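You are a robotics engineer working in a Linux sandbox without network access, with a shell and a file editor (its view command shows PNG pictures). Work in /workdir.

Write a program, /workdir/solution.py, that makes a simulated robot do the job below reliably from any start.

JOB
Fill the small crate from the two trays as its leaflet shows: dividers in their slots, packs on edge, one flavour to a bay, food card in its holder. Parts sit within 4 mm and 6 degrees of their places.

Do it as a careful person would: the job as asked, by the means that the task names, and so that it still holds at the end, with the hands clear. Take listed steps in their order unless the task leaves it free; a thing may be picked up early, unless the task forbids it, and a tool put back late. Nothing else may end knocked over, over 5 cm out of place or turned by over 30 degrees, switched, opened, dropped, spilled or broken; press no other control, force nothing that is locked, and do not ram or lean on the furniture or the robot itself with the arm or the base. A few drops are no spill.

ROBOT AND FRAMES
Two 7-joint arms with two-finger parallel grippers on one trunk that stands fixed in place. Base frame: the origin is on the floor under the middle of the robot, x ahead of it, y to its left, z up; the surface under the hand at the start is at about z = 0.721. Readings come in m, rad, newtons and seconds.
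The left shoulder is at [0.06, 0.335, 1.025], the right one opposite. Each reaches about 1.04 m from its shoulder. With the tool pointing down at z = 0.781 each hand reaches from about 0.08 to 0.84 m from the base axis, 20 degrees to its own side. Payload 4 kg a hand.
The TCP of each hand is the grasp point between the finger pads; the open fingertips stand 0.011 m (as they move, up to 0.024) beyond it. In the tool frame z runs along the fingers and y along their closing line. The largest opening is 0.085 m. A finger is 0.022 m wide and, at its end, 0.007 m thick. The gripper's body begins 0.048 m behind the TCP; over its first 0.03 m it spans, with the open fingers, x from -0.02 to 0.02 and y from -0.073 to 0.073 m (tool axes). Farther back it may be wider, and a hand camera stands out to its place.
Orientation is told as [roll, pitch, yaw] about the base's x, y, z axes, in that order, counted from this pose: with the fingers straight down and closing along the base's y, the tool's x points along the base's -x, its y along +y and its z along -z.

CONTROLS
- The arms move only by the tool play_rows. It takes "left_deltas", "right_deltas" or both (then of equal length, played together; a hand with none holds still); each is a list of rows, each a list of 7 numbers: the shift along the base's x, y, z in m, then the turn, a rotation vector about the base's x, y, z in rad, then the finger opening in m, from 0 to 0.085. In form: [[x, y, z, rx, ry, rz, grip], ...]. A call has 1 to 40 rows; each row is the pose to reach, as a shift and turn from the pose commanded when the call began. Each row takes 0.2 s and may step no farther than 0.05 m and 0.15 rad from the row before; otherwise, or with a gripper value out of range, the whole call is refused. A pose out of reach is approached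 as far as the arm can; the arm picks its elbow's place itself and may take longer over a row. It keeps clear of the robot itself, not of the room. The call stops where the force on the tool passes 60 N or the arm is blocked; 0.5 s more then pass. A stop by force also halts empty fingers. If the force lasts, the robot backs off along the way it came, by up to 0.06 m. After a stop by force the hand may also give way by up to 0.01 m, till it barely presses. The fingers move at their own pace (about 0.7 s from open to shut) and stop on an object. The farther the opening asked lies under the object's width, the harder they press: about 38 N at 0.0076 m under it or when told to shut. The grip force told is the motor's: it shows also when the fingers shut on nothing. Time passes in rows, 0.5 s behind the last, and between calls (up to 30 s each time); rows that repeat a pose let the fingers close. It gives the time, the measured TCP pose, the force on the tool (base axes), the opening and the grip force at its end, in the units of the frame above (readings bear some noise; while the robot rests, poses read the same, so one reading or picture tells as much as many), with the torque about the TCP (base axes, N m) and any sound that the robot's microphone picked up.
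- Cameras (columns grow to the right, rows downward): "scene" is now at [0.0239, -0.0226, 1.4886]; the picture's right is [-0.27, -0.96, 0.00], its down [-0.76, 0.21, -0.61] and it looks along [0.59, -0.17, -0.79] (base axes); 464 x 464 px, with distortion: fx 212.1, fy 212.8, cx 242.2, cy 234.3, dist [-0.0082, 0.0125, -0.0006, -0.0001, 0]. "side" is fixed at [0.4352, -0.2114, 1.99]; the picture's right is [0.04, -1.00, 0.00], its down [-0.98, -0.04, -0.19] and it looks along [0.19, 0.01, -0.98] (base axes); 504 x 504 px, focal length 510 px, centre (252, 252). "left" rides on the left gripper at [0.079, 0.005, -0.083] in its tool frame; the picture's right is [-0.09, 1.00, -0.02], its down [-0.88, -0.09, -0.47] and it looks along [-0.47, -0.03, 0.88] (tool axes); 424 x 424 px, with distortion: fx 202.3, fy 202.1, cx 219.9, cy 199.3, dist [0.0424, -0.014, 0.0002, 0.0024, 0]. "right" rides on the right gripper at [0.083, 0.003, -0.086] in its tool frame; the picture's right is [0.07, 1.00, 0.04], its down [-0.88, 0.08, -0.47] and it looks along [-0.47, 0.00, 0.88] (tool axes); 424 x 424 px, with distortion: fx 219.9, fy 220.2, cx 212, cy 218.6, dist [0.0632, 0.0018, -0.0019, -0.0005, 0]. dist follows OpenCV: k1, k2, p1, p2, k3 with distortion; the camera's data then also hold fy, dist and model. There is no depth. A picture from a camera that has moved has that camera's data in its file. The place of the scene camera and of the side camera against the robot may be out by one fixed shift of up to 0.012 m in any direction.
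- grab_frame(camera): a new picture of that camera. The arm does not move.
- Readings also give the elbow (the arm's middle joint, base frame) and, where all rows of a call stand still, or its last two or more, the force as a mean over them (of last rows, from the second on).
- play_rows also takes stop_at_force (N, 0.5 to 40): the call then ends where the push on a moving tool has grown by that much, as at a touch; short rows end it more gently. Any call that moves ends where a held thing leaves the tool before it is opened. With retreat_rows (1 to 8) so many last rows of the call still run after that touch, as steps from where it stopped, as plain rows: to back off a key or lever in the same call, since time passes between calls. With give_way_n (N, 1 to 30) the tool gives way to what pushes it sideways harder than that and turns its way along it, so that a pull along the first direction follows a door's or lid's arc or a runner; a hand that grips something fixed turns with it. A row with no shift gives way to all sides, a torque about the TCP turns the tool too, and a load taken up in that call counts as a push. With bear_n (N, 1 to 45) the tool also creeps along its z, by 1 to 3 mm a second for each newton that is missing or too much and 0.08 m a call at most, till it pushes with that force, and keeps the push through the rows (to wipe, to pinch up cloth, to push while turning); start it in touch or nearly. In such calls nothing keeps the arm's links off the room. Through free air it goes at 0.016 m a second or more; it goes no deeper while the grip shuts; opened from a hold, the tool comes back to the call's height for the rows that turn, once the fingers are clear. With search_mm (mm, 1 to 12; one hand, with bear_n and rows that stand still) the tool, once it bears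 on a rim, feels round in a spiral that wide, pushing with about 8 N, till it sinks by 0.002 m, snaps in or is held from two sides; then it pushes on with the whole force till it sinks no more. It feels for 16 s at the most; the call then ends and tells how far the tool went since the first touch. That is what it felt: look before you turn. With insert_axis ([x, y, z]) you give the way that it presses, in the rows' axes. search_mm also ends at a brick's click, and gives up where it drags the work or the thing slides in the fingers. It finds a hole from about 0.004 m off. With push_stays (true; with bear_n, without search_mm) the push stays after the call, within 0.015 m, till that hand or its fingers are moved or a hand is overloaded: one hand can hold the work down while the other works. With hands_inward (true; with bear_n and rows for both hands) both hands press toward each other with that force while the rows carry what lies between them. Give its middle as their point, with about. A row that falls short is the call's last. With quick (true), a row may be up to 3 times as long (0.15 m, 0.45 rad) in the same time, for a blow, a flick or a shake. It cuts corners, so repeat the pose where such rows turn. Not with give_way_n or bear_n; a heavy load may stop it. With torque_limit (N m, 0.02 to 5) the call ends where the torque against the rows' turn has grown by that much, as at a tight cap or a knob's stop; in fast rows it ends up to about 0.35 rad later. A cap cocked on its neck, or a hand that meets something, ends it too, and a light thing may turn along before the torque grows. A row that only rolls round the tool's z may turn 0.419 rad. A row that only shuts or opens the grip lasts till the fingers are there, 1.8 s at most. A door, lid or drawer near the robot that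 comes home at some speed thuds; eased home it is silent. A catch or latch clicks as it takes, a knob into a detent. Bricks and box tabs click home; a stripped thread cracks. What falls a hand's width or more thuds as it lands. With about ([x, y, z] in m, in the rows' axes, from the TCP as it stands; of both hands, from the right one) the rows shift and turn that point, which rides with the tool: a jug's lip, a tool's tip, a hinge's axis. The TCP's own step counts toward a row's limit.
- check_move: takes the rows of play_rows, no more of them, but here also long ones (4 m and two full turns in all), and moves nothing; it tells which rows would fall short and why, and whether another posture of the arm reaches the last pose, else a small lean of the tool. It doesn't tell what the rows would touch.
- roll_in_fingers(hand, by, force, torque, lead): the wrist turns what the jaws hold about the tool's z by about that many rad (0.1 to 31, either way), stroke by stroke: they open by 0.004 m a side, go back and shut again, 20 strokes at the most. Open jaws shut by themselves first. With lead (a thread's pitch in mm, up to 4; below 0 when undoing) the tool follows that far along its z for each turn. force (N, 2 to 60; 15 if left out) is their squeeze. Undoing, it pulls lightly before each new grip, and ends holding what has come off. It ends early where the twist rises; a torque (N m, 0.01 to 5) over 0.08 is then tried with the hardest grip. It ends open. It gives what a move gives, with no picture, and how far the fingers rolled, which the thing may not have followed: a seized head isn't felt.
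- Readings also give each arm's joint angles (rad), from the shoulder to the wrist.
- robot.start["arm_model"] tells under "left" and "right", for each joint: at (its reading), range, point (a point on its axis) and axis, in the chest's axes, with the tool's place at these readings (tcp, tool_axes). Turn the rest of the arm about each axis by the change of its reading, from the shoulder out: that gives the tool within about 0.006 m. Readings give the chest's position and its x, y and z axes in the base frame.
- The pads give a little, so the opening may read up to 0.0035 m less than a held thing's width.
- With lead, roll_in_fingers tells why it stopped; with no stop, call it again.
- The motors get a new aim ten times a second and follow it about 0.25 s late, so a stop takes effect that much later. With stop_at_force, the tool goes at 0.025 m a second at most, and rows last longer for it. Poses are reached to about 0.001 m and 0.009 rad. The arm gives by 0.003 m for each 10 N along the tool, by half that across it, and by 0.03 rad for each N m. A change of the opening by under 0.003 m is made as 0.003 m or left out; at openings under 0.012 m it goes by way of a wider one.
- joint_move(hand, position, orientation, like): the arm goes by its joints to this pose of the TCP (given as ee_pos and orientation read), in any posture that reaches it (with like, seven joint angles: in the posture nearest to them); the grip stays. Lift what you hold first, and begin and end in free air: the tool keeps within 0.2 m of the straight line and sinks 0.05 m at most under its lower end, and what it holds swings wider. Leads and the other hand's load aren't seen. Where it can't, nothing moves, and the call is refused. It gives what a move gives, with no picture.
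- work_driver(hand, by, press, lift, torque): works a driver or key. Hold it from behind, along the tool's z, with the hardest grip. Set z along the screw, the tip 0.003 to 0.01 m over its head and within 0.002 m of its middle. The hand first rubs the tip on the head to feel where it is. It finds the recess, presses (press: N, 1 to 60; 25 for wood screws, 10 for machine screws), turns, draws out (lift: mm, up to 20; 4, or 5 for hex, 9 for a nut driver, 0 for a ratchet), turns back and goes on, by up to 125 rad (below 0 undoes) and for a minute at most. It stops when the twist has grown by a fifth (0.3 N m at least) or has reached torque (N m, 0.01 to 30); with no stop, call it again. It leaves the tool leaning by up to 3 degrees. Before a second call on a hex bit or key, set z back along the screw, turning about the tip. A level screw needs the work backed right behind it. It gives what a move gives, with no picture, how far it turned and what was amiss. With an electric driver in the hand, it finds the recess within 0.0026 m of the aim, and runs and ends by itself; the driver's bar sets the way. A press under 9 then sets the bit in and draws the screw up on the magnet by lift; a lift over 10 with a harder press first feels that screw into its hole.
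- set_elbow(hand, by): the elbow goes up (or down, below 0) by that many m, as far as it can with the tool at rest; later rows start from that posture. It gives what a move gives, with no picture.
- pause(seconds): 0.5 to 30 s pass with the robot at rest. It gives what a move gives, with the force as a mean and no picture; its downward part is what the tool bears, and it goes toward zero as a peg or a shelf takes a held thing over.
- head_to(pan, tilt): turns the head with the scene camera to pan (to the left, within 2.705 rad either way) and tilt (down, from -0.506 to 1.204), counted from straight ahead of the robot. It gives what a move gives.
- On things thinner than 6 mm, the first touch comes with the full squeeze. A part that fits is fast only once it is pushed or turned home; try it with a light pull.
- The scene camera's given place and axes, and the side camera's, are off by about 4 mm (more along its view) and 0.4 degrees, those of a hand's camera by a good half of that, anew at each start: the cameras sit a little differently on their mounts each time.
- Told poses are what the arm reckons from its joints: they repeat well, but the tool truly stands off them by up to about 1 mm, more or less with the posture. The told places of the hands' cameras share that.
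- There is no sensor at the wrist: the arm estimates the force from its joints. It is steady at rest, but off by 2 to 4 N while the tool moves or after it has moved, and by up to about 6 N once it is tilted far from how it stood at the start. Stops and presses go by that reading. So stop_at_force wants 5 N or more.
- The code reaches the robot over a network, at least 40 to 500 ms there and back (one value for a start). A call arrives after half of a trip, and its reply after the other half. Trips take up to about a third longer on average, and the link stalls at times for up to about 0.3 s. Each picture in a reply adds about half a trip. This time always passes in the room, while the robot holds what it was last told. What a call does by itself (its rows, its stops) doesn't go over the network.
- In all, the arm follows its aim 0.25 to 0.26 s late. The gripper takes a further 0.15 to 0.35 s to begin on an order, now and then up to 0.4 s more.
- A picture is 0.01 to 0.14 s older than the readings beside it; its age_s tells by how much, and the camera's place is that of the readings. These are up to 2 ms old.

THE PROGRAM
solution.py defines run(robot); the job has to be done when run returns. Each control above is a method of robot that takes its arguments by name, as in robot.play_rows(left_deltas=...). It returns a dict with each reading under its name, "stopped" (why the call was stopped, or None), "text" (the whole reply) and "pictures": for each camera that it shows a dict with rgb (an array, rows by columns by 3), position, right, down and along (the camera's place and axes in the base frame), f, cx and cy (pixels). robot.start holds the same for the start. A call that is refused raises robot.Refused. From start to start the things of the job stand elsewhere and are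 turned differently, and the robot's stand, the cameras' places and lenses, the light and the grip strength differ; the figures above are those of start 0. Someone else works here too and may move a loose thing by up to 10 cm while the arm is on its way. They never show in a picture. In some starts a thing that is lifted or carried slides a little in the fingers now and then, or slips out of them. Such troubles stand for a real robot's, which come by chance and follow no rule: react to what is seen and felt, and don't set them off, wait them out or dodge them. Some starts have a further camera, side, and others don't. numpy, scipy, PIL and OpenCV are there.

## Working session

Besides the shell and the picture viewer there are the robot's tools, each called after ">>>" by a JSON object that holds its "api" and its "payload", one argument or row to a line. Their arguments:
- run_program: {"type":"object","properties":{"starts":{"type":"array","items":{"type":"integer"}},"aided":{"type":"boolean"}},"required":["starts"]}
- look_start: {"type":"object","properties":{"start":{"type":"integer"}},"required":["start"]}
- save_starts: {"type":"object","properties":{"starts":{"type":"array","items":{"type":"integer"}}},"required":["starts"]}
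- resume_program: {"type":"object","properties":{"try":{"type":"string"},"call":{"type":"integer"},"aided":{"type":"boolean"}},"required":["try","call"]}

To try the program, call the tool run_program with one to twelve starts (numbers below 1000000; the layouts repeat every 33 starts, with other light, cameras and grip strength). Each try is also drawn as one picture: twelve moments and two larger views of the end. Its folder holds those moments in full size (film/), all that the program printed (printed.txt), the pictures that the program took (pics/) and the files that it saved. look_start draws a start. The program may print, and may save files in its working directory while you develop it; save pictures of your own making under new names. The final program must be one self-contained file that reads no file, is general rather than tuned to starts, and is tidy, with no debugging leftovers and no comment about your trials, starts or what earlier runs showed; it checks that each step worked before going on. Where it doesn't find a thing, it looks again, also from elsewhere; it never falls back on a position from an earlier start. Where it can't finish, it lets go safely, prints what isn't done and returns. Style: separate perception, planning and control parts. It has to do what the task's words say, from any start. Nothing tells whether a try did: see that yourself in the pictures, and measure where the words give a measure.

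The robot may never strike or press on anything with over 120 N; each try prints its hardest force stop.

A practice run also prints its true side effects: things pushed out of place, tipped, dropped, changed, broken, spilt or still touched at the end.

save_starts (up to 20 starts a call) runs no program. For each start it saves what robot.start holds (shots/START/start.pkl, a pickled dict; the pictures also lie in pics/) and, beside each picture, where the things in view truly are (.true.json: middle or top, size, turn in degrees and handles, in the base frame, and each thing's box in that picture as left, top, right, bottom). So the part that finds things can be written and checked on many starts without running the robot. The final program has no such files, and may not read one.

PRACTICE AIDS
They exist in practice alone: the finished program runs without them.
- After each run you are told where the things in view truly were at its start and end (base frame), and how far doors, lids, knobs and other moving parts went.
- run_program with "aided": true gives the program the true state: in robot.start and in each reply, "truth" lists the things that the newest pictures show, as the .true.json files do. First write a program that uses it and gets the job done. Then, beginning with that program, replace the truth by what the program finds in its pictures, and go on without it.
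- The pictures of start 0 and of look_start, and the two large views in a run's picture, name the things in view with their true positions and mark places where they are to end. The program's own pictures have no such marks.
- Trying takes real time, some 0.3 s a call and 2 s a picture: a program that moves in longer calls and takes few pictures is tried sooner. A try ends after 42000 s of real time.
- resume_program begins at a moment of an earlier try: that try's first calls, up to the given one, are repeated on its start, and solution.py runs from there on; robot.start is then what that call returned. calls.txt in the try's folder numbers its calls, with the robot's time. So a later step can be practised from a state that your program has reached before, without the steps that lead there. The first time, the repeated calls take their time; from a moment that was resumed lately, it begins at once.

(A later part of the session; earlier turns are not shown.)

View /workdir/runs/086_start905/film.png

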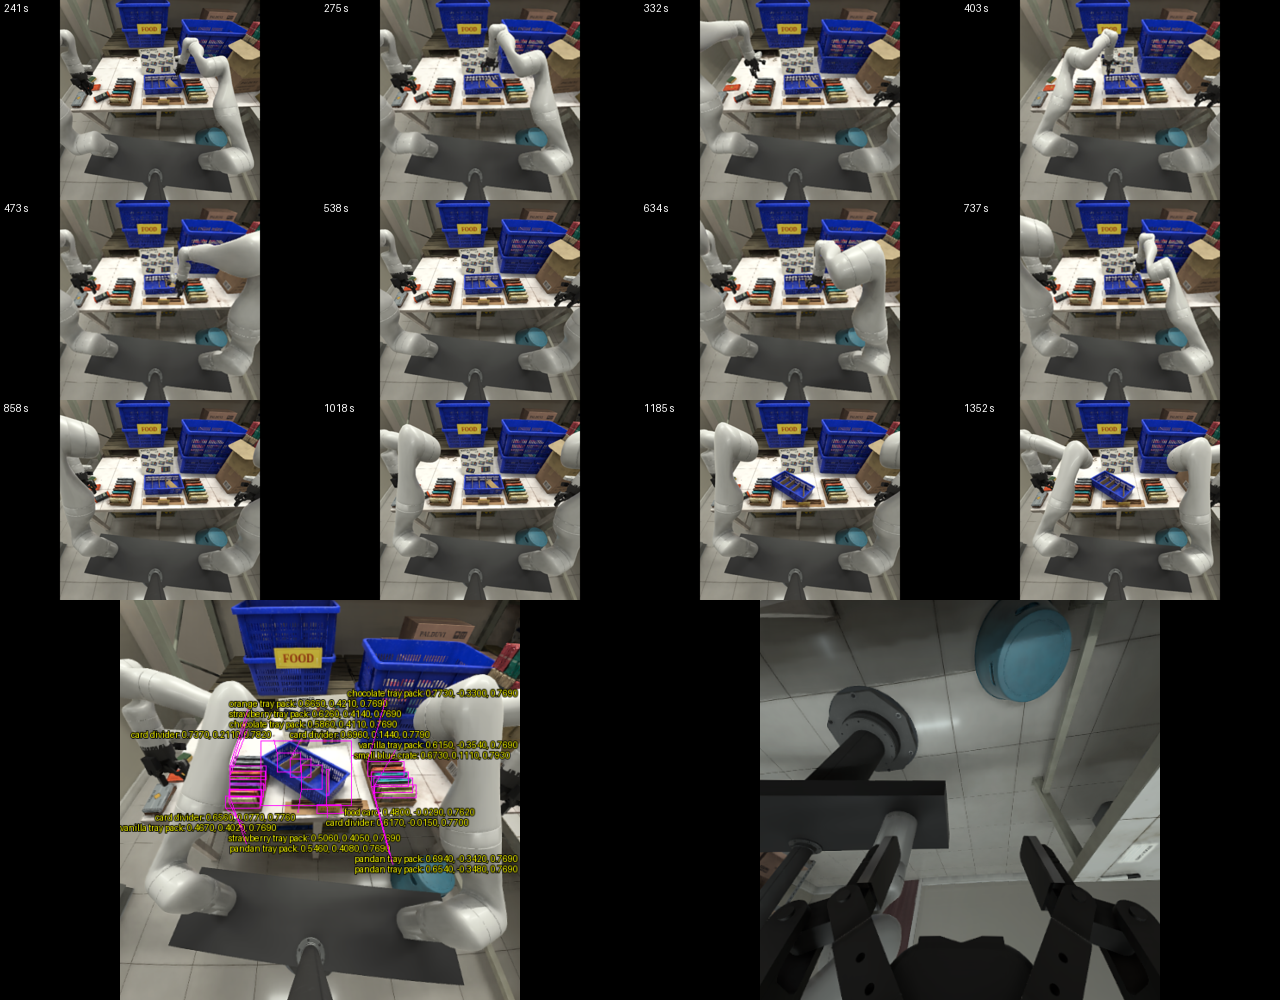

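```bash
cd /workdir && grep -v '^    \|^joints\|^calib\|crate #\|locate' runs/086_start905/notes.txt | cut -c1-220 | head -60; cat dev/t_fall.py dev/mkt.sh dev/t_edge.py
```

```text
survey t 344.3 crate 739.9 1.9 720.1|9.8 0.0 -0.0 [ 0.8  1.2  1.  -0.2  0.1  0.3] [-0.4 -2.6 -4.7 -0.3  0.1  0.3]
T call 49 t 352.6 divider left lean 40 ahead 50 [0. 0. 0. 0.] [ 0. -0. -0. -0.] [  13. -145.] > [   0. -117.]
RESCUE right -23.2 -140.6 -1.3|28.5 -14.7 0.3 out -130.0 19.0 147.9|0.0 59.7 0.0 cost 0.95
  ! 51 right t 365.5 stopped in row 37 (right hand): the force on the tool changed by as much as [] [-1.4, -0.1, 2.9] tip [ -26. -135.   29.]
  helper True w 55.2 f 5 -21.6 -139.0 13.2|28.7 -14.1 0.5
  ! 54 right t 370.4 stopped in row 3 (right hand): the held thing left the tool; the commanded  [] [0.0, 0.2, 0.8] tip [ -25. -135.   59.]
  helper False w 55.9 f 0 -22.5 -139.9 35.6|28.8 -14.1 0.2
PRINT divider 4: the fallen divider did not come up in the fingers
survey t 501.3 crate 739.6 1.8 720.1|9.9 0.0 -0.0 [ 0.4  1.1  1.4 -0.1  0.2  0.2] [-0.6 -1.8 -5.2 -0.2  0.1  0.3]
T call 116 t 501.3 divider left lean 40 ahead 50 [0. 0. 0. 0.] [ 0. -0. -0. -0.] [  17. -143.] > [  -0. -117.]
RESCUE right -22.4 -136.5 -4.8|30.9 -9.7 -0.7 out -130.0 15.7 147.9|0.0 54.7 0.0 cost 0.95
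  ! 119 right t 521.5 stopped in row 37 (right hand): the force on the tool changed by as much as [] [0.8, 0.0, 2.3] tip [ -23. -133.   26.]
  helper True w 61.6 f 18 -20.4 -134.0 5.6|31.1 -8.9 -0.1
  ! 122 right t 526.7 stopped in row 5 (right hand): the held thing left the tool; the commanded  [] [1.1, 1.2, 0.8] tip [ -22. -132.   73.]
  helper False w 57.3 f 0 -20.4 -135.5 49.6|31.1 -9.0 -0.2
PRINT divider 4: the fallen divider did not come up in the fingers
survey t 659.2 crate 742.3 0.9 719.8|9.8 0.0 -0.0 [ 0.6  0.8  2.  -0.1  0.1  0.2] [-0.5 -2.  -5.  -0.2  0.1  0.3]
T call 184 t 659.2 divider left lean 45 ahead 60 [0. 0. 0. 0.] [ 0. -0. -0. -0.] [  14. -144.] > [  -0. -117.]
RESCUE right -25.6 -136.1 -5.2|30.9 -8.0 0.2 out -80.0 14.6 148.0|0.0 53.0 0.0 cost 1.09
  ! 187 right t 680.3 stopped in row 38 (right hand): the force on the tool changed by as much as [] [-1.6, -0.4, 1.1] tip [ -27. -133.   26.]
  helper True w 61.6 f 18 -24.5 -134.0 4.7|31.1 -7.1 0.6
  ! 190 right t 686.3 stopped in row 9 (right hand): the held thing left the tool; the commanded  [] [0.2, 1.5, 0.1] tip [ -26. -132.  124.]
  helper False w 56.8 f 0 -24.2 -134.4 100.3|31.2 -7.4 0.4
PRINT divider 4: the fallen divider did not come up in the fingers
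survey t 820.3 crate 737.3 -0.7 719.3|9.7 0.0 -0.0 [ 0.8  1.1  1.7 -0.1  0.1  0.2] [-0.7 -2.7 -4.1 -0.2  0.2  0.3]
T call 252 t 820.3 divider left lean 40 ahead 50 [0. 0. 0. 0.] [ 0. -0. -0. -0.] [  16. -144.] > [  -0. -117.]
RESCUE right -24.3 -134.9 -4.7|30.4 -7.1 0.1 out -130.0 14.1 148.0|0.0 52.1 0.0 cost 0.95
  helper True w 61.6 f 18 -23.0 -133.4 4.4|30.5 -6.5 0.3
  ! 257 right t 845.7 stopped in row 6 (right hand): the held thing left the tool; the commanded  [] [0.4, 0.2, 1.0] tip [ -25. -133.   85.]
  helper False w 58.0 f 0 -23.8 -135.5 61.5|30.5 -7.0 0.3
PRINT divider 4: the fallen divider did not come up in the fingers
survey t 980.4 crate 735.4 -0.3 719.1|8.9 0.0 -0.0 [ 0.4  1.   1.  -0.2  0.2  0.2] [-0.4 -3.5 -3.3 -0.3  0.1  0.2]
T call 319 t 980.4 divider left lean 40 ahead 60 [0. 0. 0. 0.] [ 0. -0. -0. -0.] [  16. -143.] > [   0. -117.]
RESCUE right -15.2 -130.2 -3.6|30.5 -9.0 -0.7 out -120.0 15.3 147.9|-0.0 54.0 -0.0 cost 1.00
  ! 322 right t 1001.3 stopped in row 37 (right hand): the force on the tool changed by as much as [] [-0.6, 0.5, 1.9] tip [ -17. -127.   27.]
  helper True w 61.6 f 18 -14.4 -127.9 5.6|30.3 -8.0 -0.5
  ! 325 right t 1007.3 stopped in row 9 (right hand): the held thing left the tool; the commanded  [] [0.2, 0.3, -0.5] tip [ -17. -127.  117.]
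  helper False w 56.8 f 0 -15.4 -130.1 93.5|30.1 -8.1 -0.6
PRINT divider 4: the fallen divider did not come up in the fingers
survey t 1141.9 crate 732.4 -0.7 719.5|7.9 0.0 -0.0 [ 0.8  1.   1.3 -0.2  0.1  0.2] [-0.4 -2.6 -4.3 -0.2  0.1  0.2]
T call 387 t 1141.9 divider left lean 40 ahead 60 [0. 0. 0. 0.] [ 0. -0. -0. -0.] [  16. -143.] > [   0. -117.]
RESCUE right -15.1 -130.0 8.5|30.3 -8.9 -0.7 out -120.0 15.2 147.9|-0.0 53.9 -0.0 cost 1.00
  helper True w 61.6 f 18 -14.8 -130.3 8.5|30.3 -9.1 -0.6
  ! 393 right t 1175.0 stopped in row 6 (right hand): the held thing left the tool; the commanded  ['heard: thud'] [-1.2, 0.7, 1.0] tip [-120.   -4.  163.]
  helper False w 54.1 f 0 -119.5 15.4 149.2|0.1 53.7 0.4
PRINT divider 4: the fallen divider did not come up in the fingers
PRINT Stopped: the hands' cameras do not show the crate's rim
PRINT Not in place: divider 4, strawberry pack 1, strawberry pack 2, strawberry pack 3, pandan pack 1, pandan pack 2, pandan pack 3, vanilla pack 1, vanilla pack 2, vanilla pack 3, chocolate pack 1, chocolate pack 2, cho
end t 1352.3 cpu 134.932330518 err [(0.036, [0.54, 0.22, 1.47, 0.57])]


import pickle as _pk
def _un(p):
    d={k:v for k,v in p.__dict__.items() if k!='grey'}; d['rgb']=d['rgb'].astype(np.uint8); d['clear']=np.packbits(d['clear']>.5); return d
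class _Spy:
    def __init__(s,r): s._r=r; s.start=r.start; s.Refused=r.Refused; s.n=0; s.T=[]
    def __getattr__(s,k):
        f=getattr(s._r,k)
        def g(**kw):
            r=f(**kw); s.n+=1
            if r.get('truth'): s.T.append(r['truth'])
            return r
        return g
def run(robot):
    robot=_Spy(robot)
    rng=np.random.default_rng(int(robot.start['pictures']['left']['rgb'].astype(int).sum()))
    arms=Arms(robot); bench=Bench(robot,arms)
    bench.find_crate(); bench.racked=bench.seek(RACK_VIEWS,bench.racked_parts,5)
    k=int(rng.integers(4))
    try:
        for place in bench.places[:k]: fill(bench,place)
        place=bench.places[k]
        t=Planner(bench.crate.frame,bench.divider_offsets).route(place,bench.stock,[])[0]
        h=Handler(bench,t); o=h.take(); arm=h.arm
        h.measure_held(h.sight_target(o.past(h.held,h.shape)))
        def hand(foot,skew): return raised(place.top,foot-CRATE_FLOOR)@pose(heading=t.place.flip+skew)@np.linalg.inv(h.held)
        over=RIM_HEIGHT+CLEARANCE
        skew=min((18*DEG,-18*DEG),key=lambda s:np.linalg.norm(wrist_of(hand(over,s))-SHOULDERS[arm.name]))
        mode=int(rng.integers(4))
        if mode==0: arm.move(hand(over,0)); arm.move(hand(over,skew*.5),hand(over,skew*1.6),opening=.012,step=.011)
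        if mode==1: arm.move(hand(over,skew*2.2)); arm.move(hand(over,0),opening=.012,step=.012)
        if mode==2: arm.move(hand(over,skew)@pose((0,.03,0))); arm.move(hand(over,skew)@pose((0,-.03,0)),opening=.012,step=.008)
        if mode==3: arm.move(hand(over,skew)@pose((0,-.03,0))); arm.move(hand(over,skew)@pose((0,.03,0)),opening=.012,step=.008)
        print('k',k,'mode',mode,arm.name,end=' ')
        arm.withdraw(arms.height)
    except Trouble as e: print(e)
    arms.park(); print('call',robot.n,end=' '); robot.T=[]
    P=bench.find_crate(); c=bench.crate.frame
    T={tuple(t['centre']):t for TT in robot.T for t in TT if 'divider' in t['name']}
    for t in T.values():
        p=apply(np.linalg.inv(c),t['centre'])*1e3
        if p[0]>-130 and (t['tilt'] or min(abs(p[1]-y*1e3) for y in SLOTS_Y[:k]+(9,))>5): print(p.round(),round(wrap(t['yaw']-heading_of(c)/DEG,180)),t['tilt'])
    _pk.dump(dict(k=k,crate=c,P=[_un(p) for p in P],T=list(T.values())),open('fall.pkl','wb'))
#!/bin/sh
cd /workdir; cat src/*.py $1 > solution.py; python -c "import solution"


def run(robot):
    arms=Arms(robot); bench=Bench(robot,arms)
    board=pose((0.734,0.010,0.733),-35*DEG); floor=0.731
    A=arms.use('left'); B=arms.arms['right']
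    def say(t,a): print(t,(a.hand[:3,3]*1e3).round(1),(angles_of(a.hand)/DEG).round(),'w %.1f f %.0f'%(a.width*1e3,a.squeeze),a.reply[a.name+'_contact_force'],a.stopped[:70])
    def tr(a,name):
        r=robot.grab_frame(camera=a); cv2.imwrite(name+'.png',r['pictures'][a]['rgb'][:,:,::-1])
        print([(t['centre'],t['yaw'],t['tilt']) for t in r['truth'] if 'divider' in t['name'] and (t['tilt'] or t['centre'][2]>.77)])
    a=0.0
    for lean in np.arange(0,40,2)*DEG:
        hand=board@pose((a,0,0.011*np.sin(lean)),lean=lean)
        if reachable('left',hand) and reachable('left',raised(hand,.12)): break
    print('lean',lean/DEG)
    A.travel(raised(hand,.03),.87,0.072); say('above',A)
    A.move(raised(hand,-.02),step=.003,stop_at_force=6); say('touch',A)
    t=A.hand
    A.move(at_height(hand,t[2,3]+.003)); say('back',A)
    for o in (.0615,.058):
        A.set_opening(o); say('grip',A)
        if A.squeeze>5: break
    A.move(raised(A.aim,.125),step=.012); say('lift',A); tr('left','lift')
    meet=pose((0.58,0,0.93),side=-45*DEG)
    A.move(meet@pose((a,0,-.004),lean=lean)); say('meet',A); tr('left','meet')
    top=meet@pose(side=90*DEG)@pose((0,0,.031))
    hb=top@np.linalg.inv(in_hand(DIVIDER,10*DEG,a+.045))
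    B.move(shifted(hb,top[:3,2]*.055),opening=.024); say('B above',B); tr('right','babove')
    B.move(hb,step=.005,stop_at_force=8); say('B astride',B); tr('right','bastride'); tr('scene','sc')
    print(B.reply['text'][:300])
    B.set_opening(0); say('B grip',B)
    A.set_opening(.075); say('A open',A)
    A.move(shifted(A.aim,meet[:3,2]*.06),step=.012); say('A back',A); tr('right','bhold')
```

```bash
cd /workdir && python dev/vv.py 3 1.2 086_start905:6,7,8,24,25,26 && cat src/2_parts.py | sed -n 150,300p
```

```text
    level = np.log(np.asarray(colours) / white + 10)
    return level[..., [0, 2]] - level[..., [1]]


def card_tint(colours, white, shape):
    """How far the colours are those of a divider's board, or of the yellow card: 0 to 1."""
    red, blue = np.moveaxis(hue_of(colours, white), -1, 0)
    pale, full = (0.10, 0.22) if shape is CARD else (0.04, 0.12)
    return np.clip((-blue - pale) / (full - pale), 0, 1) * (red > -0.1) * (red < 0.35)


def strip_evidence(picture, frame, xs, ys, shape):
    """For each point: whether a lit, thin edge runs through it, its tint, and if it is in view."""
    inside, outside = shape.thickness / 2 - 0.0010, shape.thickness / 2 + 0.0014
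    points = apply(frame, grid(xs, ys))
    samples = [picture.sample(points + frame[:3, 1] * offset)
               for offset in (-inside, inside, -outside, outside)]
    colours = uniform_filter1d(np.stack([colour for colour, _ in samples]), 3, 1)
    seen = np.all([visible for _, visible in samples], 0)
    levels = np.log(colours + 10)
    steps = levels[:2] - levels[2:]
    uneven = np.sqrt(((levels[0] - levels[1]) ** 2).mean(-1))
    edges = np.sqrt((steps ** 2).mean(-1)).min(0) - 0.4 * uneven
    lit = steps[..., :2].mean(-1).max(0) > 0.03
    tint = card_tint(colours[:2].mean(0), picture.white, shape)
    return np.tanh(edges.clip(0) / 0.12) * lit * seen, tint, seen


def strip_map(pictures, frame, xs, ys, shape):
    """How well the pictures agree that a thin part's top edge runs through each point."""
    edges, tints, seen = map(np.array, zip(*(strip_evidence(picture, frame, xs, ys, shape)
                                             for picture in pictures)))
    agreement = np.sqrt(edges).sum(0) / seen.sum(0).clip(min(2, len(pictures)))
    return np.where(seen, tints, 1).min(0) * agreement ** 2


def find_strips(pictures, frame, reach, turn, shape, threshold):
    """Scores and poses of thin top edges near the frame's level plane; their ends are rough."""
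    step = 0.002
    xs, ys = span(reach[0] + shape.length / 2, step), span(reach[1], 0.0005)
    found = []
    for angle in span(turn, 0.6 * DEG):
        turned = frame @ pose(heading=angle)
        score = uniform_filter1d(strip_map(pictures, turned, xs, ys, shape),
                                 int(shape.length / step) | 1, 0, mode="constant")
        score[abs(xs) > reach[0] + step / 2] = 0
        peaks = (score > threshold) & (score >= cv2.dilate(score, np.ones((1, 9), np.uint8)))
        found += [(score[i, j], turned @ pose((xs[i], ys[j], 0)))
                  for i, j in np.argwhere(peaks) if i % 8 == len(xs) // 2 % 8]
    return keep_best(found, (0.05, 0.008))


def centre_strip(pictures, top, shape, reach):
    """Shift a thin part along its length to where both its upright ends show, and score it."""
    shifts = span(reach, 0.0005)
    strength = np.ones(len(shifts))
    for end in (-shape.length / 2, shape.length / 2):
        sums, counts = np.zeros((2, len(shifts)))
        for picture in pictures:
            face = np.sign(relative(top, picture.camera)[1, 3]) * shape.thickness / 2
            points = grid(shifts + end, np.arange(0, -0.03, -0.002), face)[..., (0, 2, 1)]
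            (before, seen), (after, seen_too) = (picture.sample(apply(top, points + (step, 0, 0)))
                                                 for step in (-0.0015, 0.0015))
            change = np.linalg.norm(np.log((after + 10) / (before + 10)), axis=-1)
            whole = (seen & seen_too).all(1)
            sums += np.tanh(change / 0.5).mean(1) * whole
            counts += whole
        strength *= sums / np.maximum(counts, 1) + 0.05
    top = top @ pose((shifts[strength.argmax()], 0, 0))
    body = strip_map(pictures, top, span(shape.length / 2, 0.002), span(0.001, 0.0005), shape)
    return body.max(1).mean() * np.sqrt(strength.max()), top


def find_thin_parts(pictures, frame, reach, turn, shape):
    """Scores and poses of the dividers or cards near the frame's level plane, best first."""
    found = [centre_strip(pictures, top, shape, 0.04)
             for _, top in find_strips(pictures, frame, reach, turn, shape, 0.3)]
    return keep_best(found, (0.95 * shape.length, 0.008))


def strip_ends_there(picture, top, shape):
    """Whether a thin part's top edge breaks off about where this pose has its far end."""
    past_end = np.arange(-0.022, 0.008, 0.001)
    edge = strip_map([picture], facing(top, picture.hand), shape.length / 2 + past_end,
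                     span(0.001, 0.0005), shape)
    edge, before = uniform_filter1d(edge.max(1), 3), past_end < -0.008
    return edge[before].mean() - edge[~before].min() > 0.25


def strip_end_costs(picture, top, shape, shifts):
    """For each shift along its length: how ill the far end of a thin part's top edge fits."""
    xs = shape.length / 2 + np.arange(shifts[0] - 0.02, shifts[-1] + 0.006, shifts[1] - shifts[0])
    known = xs < shape.length / 2 + shifts[0]
    flank = shape.thickness / 2 + 0.002

    def levels(y):
        colours = picture.sample(apply(top, grid(xs, (y - flank, y, y + flank))))[0]
        level = np.log(colours + 15)
        return np.moveaxis(level - 0.6 * level.mean(-1, keepdims=True), 1, 0)

    def yellowness(y):
        left, middle, right = levels(y)[:, known]
        return (2 * middle - left - right).mean(0) @ (1, 1, -1.5)

    left, middle, right = levels(max(span(0.002, 0.00025), key=yellowness))
    own = np.linalg.norm(middle - np.median(middle[known], 0), axis=1)
    behind = np.min([np.linalg.norm(middle - left * share - right * (1 - share), axis=1)
                     for share in np.linspace(0, 1, 5)], 0)
    costs = np.cumsum(own - behind)
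    return np.interp(shape.length / 2 + shifts, xs + (xs[1] - xs[0]) / 2, costs)


def board_outline(inset):
    """Points round a divider's middle, so far inside its four edges."""
    x, z = DIVIDER.length / 2 - inset, DIVIDER.height / 2 - inset
    edges = grid(span(0.081, 0.027), (-z, z)), grid((-x, x), span(0.018, 0.018))
    return np.concatenate([points.reshape(-1, 3) for points in edges])[:, (0, 2, 1)]


def find_board(pictures, crate):
    """The score and the pose of a divider that stands or lies any way round in the crate."""
    probes = np.array([[board_outline(sign * inset) for inset in (0.002, 0.005, 0.012)]
                       for sign in (1, -1)]).reshape(2, 1, -1, 3)
    layers = [cv2.GaussianBlur(np.float32(card_tint(p.rgb, p.white, DIVIDER)), (0, 0), 1.5)
              for p in pictures]

    def costs(guesses):
        turns = Rotation.from_euler("ZYX", guesses[3:].T).inv().as_matrix()
        points = apply(crate, probes @ turns + guesses[:3].T[:, None])
        samples = (picture.sample(points, layer) for picture, layer in zip(pictures, layers))
        return np.mean([(tint[1] - tint[0]) * seen[0] for tint, seen in samples], (0, 2))

    bounds = [(-0.06, 0.06), (-0.18, 0.18), (CRATE_FLOOR, RIM_HEIGHT + 0.01),
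              *((-most * DEG, most * DEG) for most in (90, 40, 100))]
    best = differential_evolution(costs, bounds, strategy="rand1bin", maxiter=250, popsize=40,
                                  tol=0.002, mutation=(0.3, 0.8), recombination=0.9, seed=0,
                                  polish=False, updating="deferred", vectorized=True)
    *middle, heading, pitch, side = best.x
    frame = crate @ pose(middle, heading, lean=-pitch) @ pose(side=side)
    return -best.fun, right_way_up(frame @ pose((0, 0, DIVIDER.height / 2)), DIVIDER)


def rigid_fit(before, after):
    """The level motion that takes the ends of the first top edges nearest to the second's."""
    ends = [(0.08, 0, 0), (-0.08, 0, 0)]
    old, new = (np.concatenate([apply(top, ends)[:, :2] for top in tops])
                for tops in (before, map(facing, after, before)))
    turn = np.angle(np.vdot((old - old.mean(0)) @ (1, 1j), (new - new.mean(0)) @ (1, 1j)))
    return pose((*new.mean(0), 0), turn) @ pose((*-old.mean(0), 0))
```

View /workdir/v/a.png

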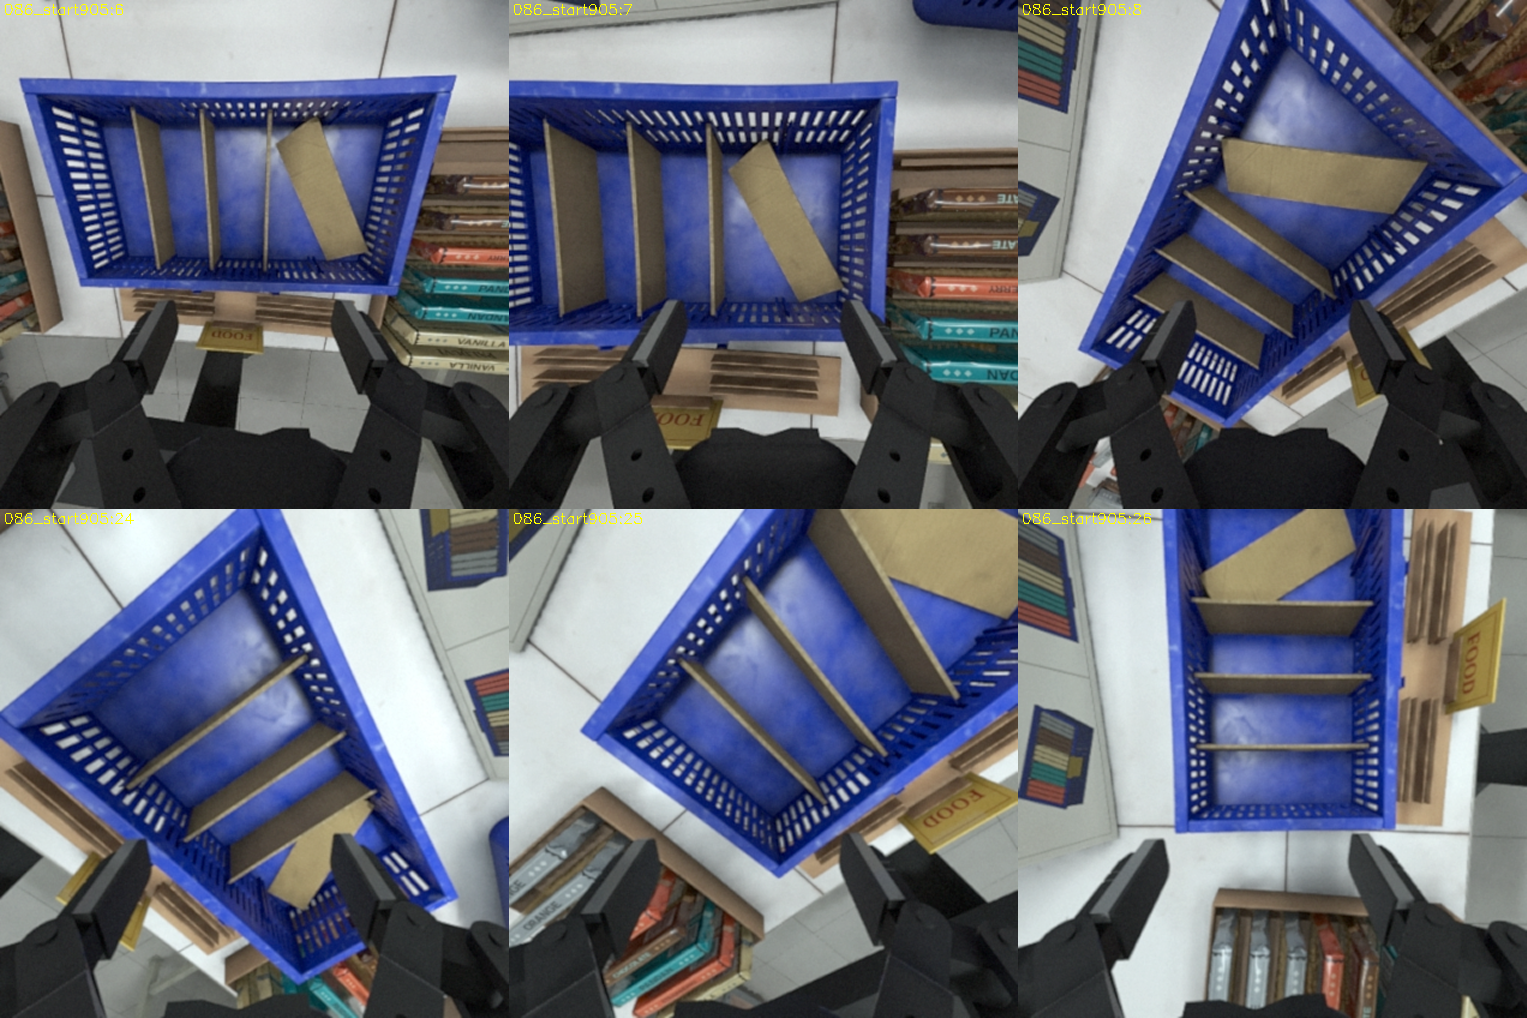

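```bash
cd /workdir && cat src/4_reach.py src/1_picture.py; cat dev/ed.py dev/n.sh
```

```text
# ======================================================================================
# Planning: reach and views
# ======================================================================================

def wrist_of(hand):
    return hand[:3, 3] + hand[:3, 2] * HAND_LENGTH


def reachable(arm, hand, crate=None, margin=0.006):
    """Whether the arm, elbow up, holds this hand pose within its joints' ranges."""
    wrist = wrist_of(hand)
    line = wrist - SHOULDERS[arm]
    length = np.linalg.norm(line)
    if not 0.30 < length < UPPER_ARM + FOREARM - margin:
        return False
    if crate is not None and not inside_workspace(apply(np.linalg.inv(crate), wrist)):
        return False
    line = line / length
    up = np.array([0, 0, 1.0]) - line * line[2]
    along = (UPPER_ARM ** 2 - FOREARM ** 2 + length ** 2) / (2 * length)
    rise = np.sqrt(max(UPPER_ARM ** 2 - along ** 2, 0))
    forearm = (line * (length - along) - up / np.linalg.norm(up) * rise) / FOREARM
    x, y, z = forearm @ hand[:3, :3]
    bend, roll = np.arccos(np.clip(-z, -1, 1)), np.arctan2(y, x)
    return 20 * DEG < bend < 110 * DEG and abs(roll) < 140 * DEG


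def inside_workspace(point):
    """The room over the rack, the trays and the crate, for a wrist (crate's frame)."""
    return point[0] < 0.14 and -0.50 < point[1] < 0.62


def view_pose(arm, target, heading, standoff, lean, crate):
    """A hand pose whose camera sees the target, tipped no more than the arm's reach asks."""
    away = (target - SHOULDERS[arm]) * (1, 1, 0)
    axis = np.cross(away / np.linalg.norm(away), (0, 0, 1))
    for tip in np.arange(0, 56, 2) * DEG:
        hand = pose(target, heading, lean=lean)
        hand[:3, :3] = Rotation.from_rotvec(axis * tip).as_matrix() @ hand[:3, :3]
        hand = hand @ pose((-0.04, 0, standoff))
        hand[2, 3] = max(hand[2, 3], target[2] + 0.06)
        if reachable(arm, hand, crate, margin=0.015):
            return hand
    return None


def sighting_poses(arm, hover, picture, crate):
    """Hand poses level with the hovering one that show a long and a short side of the rim.

    The picture tells what the gripper and its load hide. The nearest poses come first.
    """
    points = apply(crate, grid(np.linspace(-0.12, 0, 7), span(0.2, 0.02))).reshape(-1, 3)
    for shift in sorted((points - hover[:3, 3]) * (1, 1, 0), key=np.linalg.norm):
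        hand = shifted(hover, shift)
        if (reachable(arm, hand, margin=0.002)
                and RIM.in_view(picture, picture.hand @ relative(hand, crate)).min() >= 52):
            yield hand


def parking_pose(arm):
    """Out of the other arm's way, with the upper arm well off the upright, where it may flip."""
    return pose((0.35, SHOULDERS[arm][1] * 1.5, 1.0), lean=-15 * DEG)


# ======================================================================================
# Perception: pictures and the crate
# ======================================================================================

class Picture:
    """A camera picture that can be read at points of the room."""

    def __init__(self, data, hand=None, opening=0.0, mount=np.zeros(6), white=np.ones(3)):
        self.rgb = np.asarray(data["rgb"], np.float32)
        self.focal = np.array([data["f"], data.get("fy", data["f"])])
        self.centre = np.array([data["cx"], data["cy"]]) - 0.5
        self.dist = data.get("dist", (0, 0, 0, 0, 0))
        self.told = pose(data["position"])
        axes = np.array([data["right"], data["down"], data["along"]]).T
        self.told[:3, :3] = Rotation.from_matrix(axes).as_matrix()
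        self.hand, self.white = hand, white
        self.set_mount(mount)
        self.clear = np.ones(self.rgb.shape[:2], np.float32)
        if hand is not None:
            self._mask_gripper(opening)

    @cached_property
    def grey(self):
        return np.log(cv2.GaussianBlur(self.rgb[..., :2].mean(-1), (0, 0), 0.5) + 20)

    def set_mount(self, mount):
        """Correct the told camera pose by a shift and a rotation vector in its own axes."""
        error = pose(mount[:3])
        error[:3, :3] = Rotation.from_rotvec(mount[3:]).as_matrix()
        self.camera = self.told @ error

    def _mask_gripper(self, opening):
        gap = opening / 2 - 0.001
        tip = 0.013 * (opening / WIDE_OPEN) ** 3 - 0.003
        finger = [(0.013, gap, tip), (0.013, gap + 0.012, tip),
                  (0.016, gap, 0.045), (0.016, gap + 0.016, 0.045)]
        links = [(0.018, gap, tip + 0.036), (0.018, gap + 0.036, tip + 0.04),
                 (0.022, gap - 0.002, 0.09), (0.022, 0.08, 0.095), (0.022, 0.075, 0.065)]
        palm = [(0.02, 0.0, 0.078), (0.02, 0.05, 0.078), (0.035, 0.0, 0.11), (0.035, 0.05, 0.11)]
        for piece, mirror in product((finger, links, palm), (1, -1)):
            corners = [(x * flip, y * mirror, z) for x, y, z in piece for flip in (1, -1)]
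            self._mask(apply(self.hand, corners))

    def _mask(self, corners):
        pixels = self.project(corners, limit=np.inf).clip(-5000, 5000)
        cv2.fillConvexPoly(self.clear, cv2.convexHull(pixels.round().astype(np.int32)), 0)

    def past(self, held, shape):
        """The same picture without what a part hides that has this pose in the hand."""
        picture = copy(self)
        picture.clear = self.clear.copy()
        half = np.array([shape.length / 2 + 0.008, shape.thickness / 2 + 0.002])
        corners = [(*half * (x, y), z)
                   for x, y, z in product((1, -1), (1, -1), (0.002, -shape.height - 0.01))]
        picture._mask(apply(self.hand @ held, corners))
        return picture

    def project(self, points, limit=3.0):
        local = (points - self.camera[:3, 3]) @ self.camera[:3, :3]
        depth = np.maximum(local[..., 2], 1e-3)
        x, y = local[..., 0] / depth, local[..., 1] / depth
        k1, k2, p1, p2, k3 = self.dist
        square = x * x + y * y
        r = np.minimum(square, 3.0)
        gain = 1 + r * (k1 + r * (k2 + r * k3))
        pixels = np.stack([x * gain + 2 * p1 * x * y + p2 * (r + 2 * x * x),
                           y * gain + p1 * (r + 2 * y * y) + 2 * p2 * x * y], -1)
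        pixels = pixels * self.focal + self.centre
        pixels[square > limit] = -1000
        return pixels

    def read(self, pixels, layer=None):
        """Values of a layer (the colours by default) at the pixels, and which are in view."""
        layer = self.rgb if layer is None else layer
        flat = pixels.reshape(-1, 2).astype(np.float32)
        count = len(flat)
        flat = np.pad(flat, ((0, -count % 1024), (0, 0))).reshape(-1, 1024, 2)
        values = cv2.remap(layer, flat, None, cv2.INTER_LINEAR)
        clear = cv2.remap(self.clear, flat, None, cv2.INTER_LINEAR)
        shape = pixels.shape[:-1]
        return (values.reshape(-1, *layer.shape[2:])[:count].reshape(shape + layer.shape[2:]),
                clear.ravel()[:count].reshape(shape) > 0.99)

    def sample(self, points, layer=None):
        return self.read(self.project(points), layer)


def blueness(rgb):
    excess = (rgb[..., 2] - rgb[..., :2].max(-1)) / (rgb[..., 2] + 20)
    return np.clip((excess - 0.10) / 0.2, 0, 1).astype(np.float32)


def rim_outline(half, step):
    """Points along the straight parts of a rim edge, with their outward normals."""
    points, normals = [], []
    for axis, sign in product((0, 1), (-1, 1)):
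        for along in span(RIM_INNER[1 - axis] - 0.006, step):
            point, normal = [along, along, RIM_HEIGHT], [0, 0, 0]
            point[axis], normal[axis] = sign * half[axis], sign
            points.append(point)
            normals.append(normal)
    return np.array(points), np.array(normals, float)


def search_crate(pictures, guess, reach, turn, step, heights=(0.0,)):
    """The pose near the guess whose rim is blue and whose surroundings are not, and its score."""
    edge, normals = rim_outline(RIM_OUTER, 0.025)
    on_rim, beside = edge - normals * max(0.006, step), edge + normals * max(0.006, 1.5 * step)
    shifts = np.concatenate([grid(span(reach[0], step), span(reach[1], step), z).reshape(-1, 3)
                             for z in heights])
    layers = [blueness(cv2.GaussianBlur(p.rgb, (0, 0), 0.8)) for p in pictures]
    best = (-np.inf, guess)
    for angle in span(turn, step / 0.25):
        turned = guess @ pose(heading=angle)
        score = 0
        for picture, layer in zip(pictures, layers):
            wall_shows = ((relative(turned, picture.camera)[:3, 3] - edge) * normals).sum(1) > 0
            probes = np.stack([on_rim, np.where(wall_shows[:, None], beside * (1, 1, 0), beside)])
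            blue, seen = picture.sample(apply(turned, probes) + shifts[:, None, None], layer)
            score = score + ((blue[:, 0] - blue[:, 1]) * seen.all(1)).mean(1)
        index = score.argmax()
        if score[index] > best[0]:
            best = (score[index], shifted(turned, shifts[index]))
    return best[1], best[0] / len(pictures)


class Rim:
    """Fits the crate's pose, and if asked the cameras' mounts, to the rim's two top edges."""

    def __init__(self):
        outer, outer_normals = rim_outline(RIM_OUTER, 0.005)
        inner, inner_normals = rim_outline(RIM_INNER, 0.005)
        self.points = np.concatenate([outer, inner])
        self.off_rim = np.concatenate([outer_normals, -inner_normals])
        self.is_outer = np.arange(len(self.points)) < len(outer)
        self.along = np.cross(self.off_rim, (0, 0, 1))

    def distinct(self, picture, crate):
        """False for the outer edges that merge with the blue wall under them."""
        to_camera = relative(crate, picture.camera)[:3, 3] - self.points
        return ~self.is_outer | ((to_camera * self.off_rim).sum(1) <= 0)

    def count(self, indices):
        """How many of these points lie on the long sides and how many on the short ones."""
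        long_side = self.off_rim[indices, 0] != 0
        return np.array([long_side.sum(), (~long_side).sum()])

    def in_view(self, picture, crate):
        """The count of the edge points that the picture's camera could see."""
        seen = [picture.sample(apply(crate, self.points + self.off_rim * side))[1]
                for side in (-0.007, 0.007)]
        return self.count(seen[0] & seen[1] & self.distinct(picture, crate))

    def edges(self, picture, crate, window):
        """Indices of the edge points found, their pixels and the edge's normals there."""
        points = apply(crate, self.points)
        pixels = picture.project(points)
        tangent = picture.project(apply(crate, self.points + self.along * 1e-3)) - pixels
        off_rim = picture.project(apply(crate, self.points + self.off_rim * 1e-3)) - pixels
        normal = tangent[:, ::-1] * (1, -1) / (np.linalg.norm(tangent, axis=1)[:, None] + 1e-9)
        normal *= np.sign((normal * off_rim).sum(1))[:, None]
        steps = span(window + 2, 0.5)
        profile, seen = picture.read(pixels[:, None] + normal[:, None] * steps[:, None],
                                     cv2.GaussianBlur(picture.rgb, (0, 0), 0.7))
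        slope = np.linalg.norm(profile[:, 2:] - profile[:, :-2], axis=-1)
        slope[:, :3] = slope[:, -3:] = 0
        rows, peak = np.arange(len(points)), slope.argmax(1).clip(3, slope.shape[1] - 4)
        before, top, after = (slope[rows, peak + k] for k in (-1, 0, 1))
        offset = steps[peak + 1] + 0.25 * (before - after) / (before - 2 * top + after - 1e-6)
        good = (seen.all(1) & (top > 8) & (before > 0) & (after > 0)
                & (blueness(profile[rows, peak - 3]) > 0.3) & self.distinct(picture, crate))
        return np.flatnonzero(good), (pixels + normal * offset[:, None])[good], normal[good]

    def errors(self, picture, crate, edges):
        indices, pixels, normals = edges
        return ((picture.project(apply(crate, self.points[indices])) - pixels) * normals).sum(1)

    def support(self, picture, crate):
        """The count of the edge points that lie where the pose has them."""
        edges = self.edges(picture, crate, 3)
        return self.count(edges[0][abs(self.errors(picture, crate, edges)) < 0.8])

    def _solve(self, sightings, spread, windows, first=0.0):
        """The unknowns, each likely within its spread, that make the rim agree with the pictures.

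        sightings(unknowns) gives pairs of a picture and the crate's pose.
        """
        def residuals(values, found):
            return np.concatenate([self.errors(*pair, edges) for pair, edges
                                   in zip(sightings(values * spread), found)] + [values])

        values = first / np.array(spread)
        for window in windows:
            found = [self.edges(*pair, window) for pair in sightings(values * spread)]
            values = least_squares(residuals, values, args=(found,), loss="soft_l1", f_scale=0.3,
                                   xtol=1e-4, ftol=1e-5, max_nfev=25).x
        return values * spread

    def fit(self, picture, crate, windows):
        """The crate's pose at the same height, seeking its edges within the windows' pixels."""
        def moved(values):
            return crate @ pose((*values[:2], 0), values[2])

        return moved(self._solve(lambda values: [(picture, moved(values))],
                                 (0.02, 0.02, 5 * DEG), windows))

    def calibrate(self, groups, crate):
        """The crate's pose, the mount of each group's camera, and the share of the rim that fits.

        Each arm may stand a little off its told poses, so it gets a shift of its own. The fit
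        starts from several heights and leaves the pictures with the best mounts.
        """
        def unpack(values):
            return crate @ pose(values[:3], values[3]), values[4:].reshape(len(groups), -1)

        def sightings(values):
            fitted, arms = unpack(values)
            for group, arm in zip(groups, arms):
                for picture in group:
                    picture.set_mount(arm[:6])
                    yield picture, shifted(fitted, arm[6:])

        def share(values):
            return np.percentile([self.support(*pair).sum() / max(self.in_view(*pair).sum(), 1)
                                  for pair in sightings(values)], 20)

        arm_spread = [0.004] * 3 + [0.4 * DEG] * 3 + [0.0005] * 3
        spread = [0.02] * 3 + [5 * DEG] + arm_spread * len(groups)
        best = max((self._solve(sightings, spread, (6, 4, 3, 2, 2), np.eye(len(spread))[2] * height)
                    for height in (-0.003, 0.002, 0.007)), key=share)
        fitted, arms = unpack(best)
        return fitted, arms[:, :6], share(best)


RIM = Rim()


def sub(f,a,b):
    s=open(f).read(); assert s.count(a)==1,(f,a,s.count(a)); open(f,'w').write(s.replace(a,b))
def between(f,a,b,new):
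    s=open(f).read(); i=s.index(a); j=s.index(b,i+1) if b else len(s); open(f,'w').write(s[:i]+new+s[j:])
#!/bin/sh
sed 's/|-\?0.0 -\?0.0 -\?0.0//; s/ 0.0 -0.0 t0//; s/\[ *-\?0\. *-\?0\. *-\?0\. *-\?0\.\]/./g; s/-0\.0\b/0/g; s/\b0\.0\b/0/g; s/stopped in //; s/the force on the tool changed by as much as[ a-z]*/FORCE/; s/the held thing left the tool; the commanded p[a-z]*/SLIP/; s/  */ /g'| cut -c1-150
```

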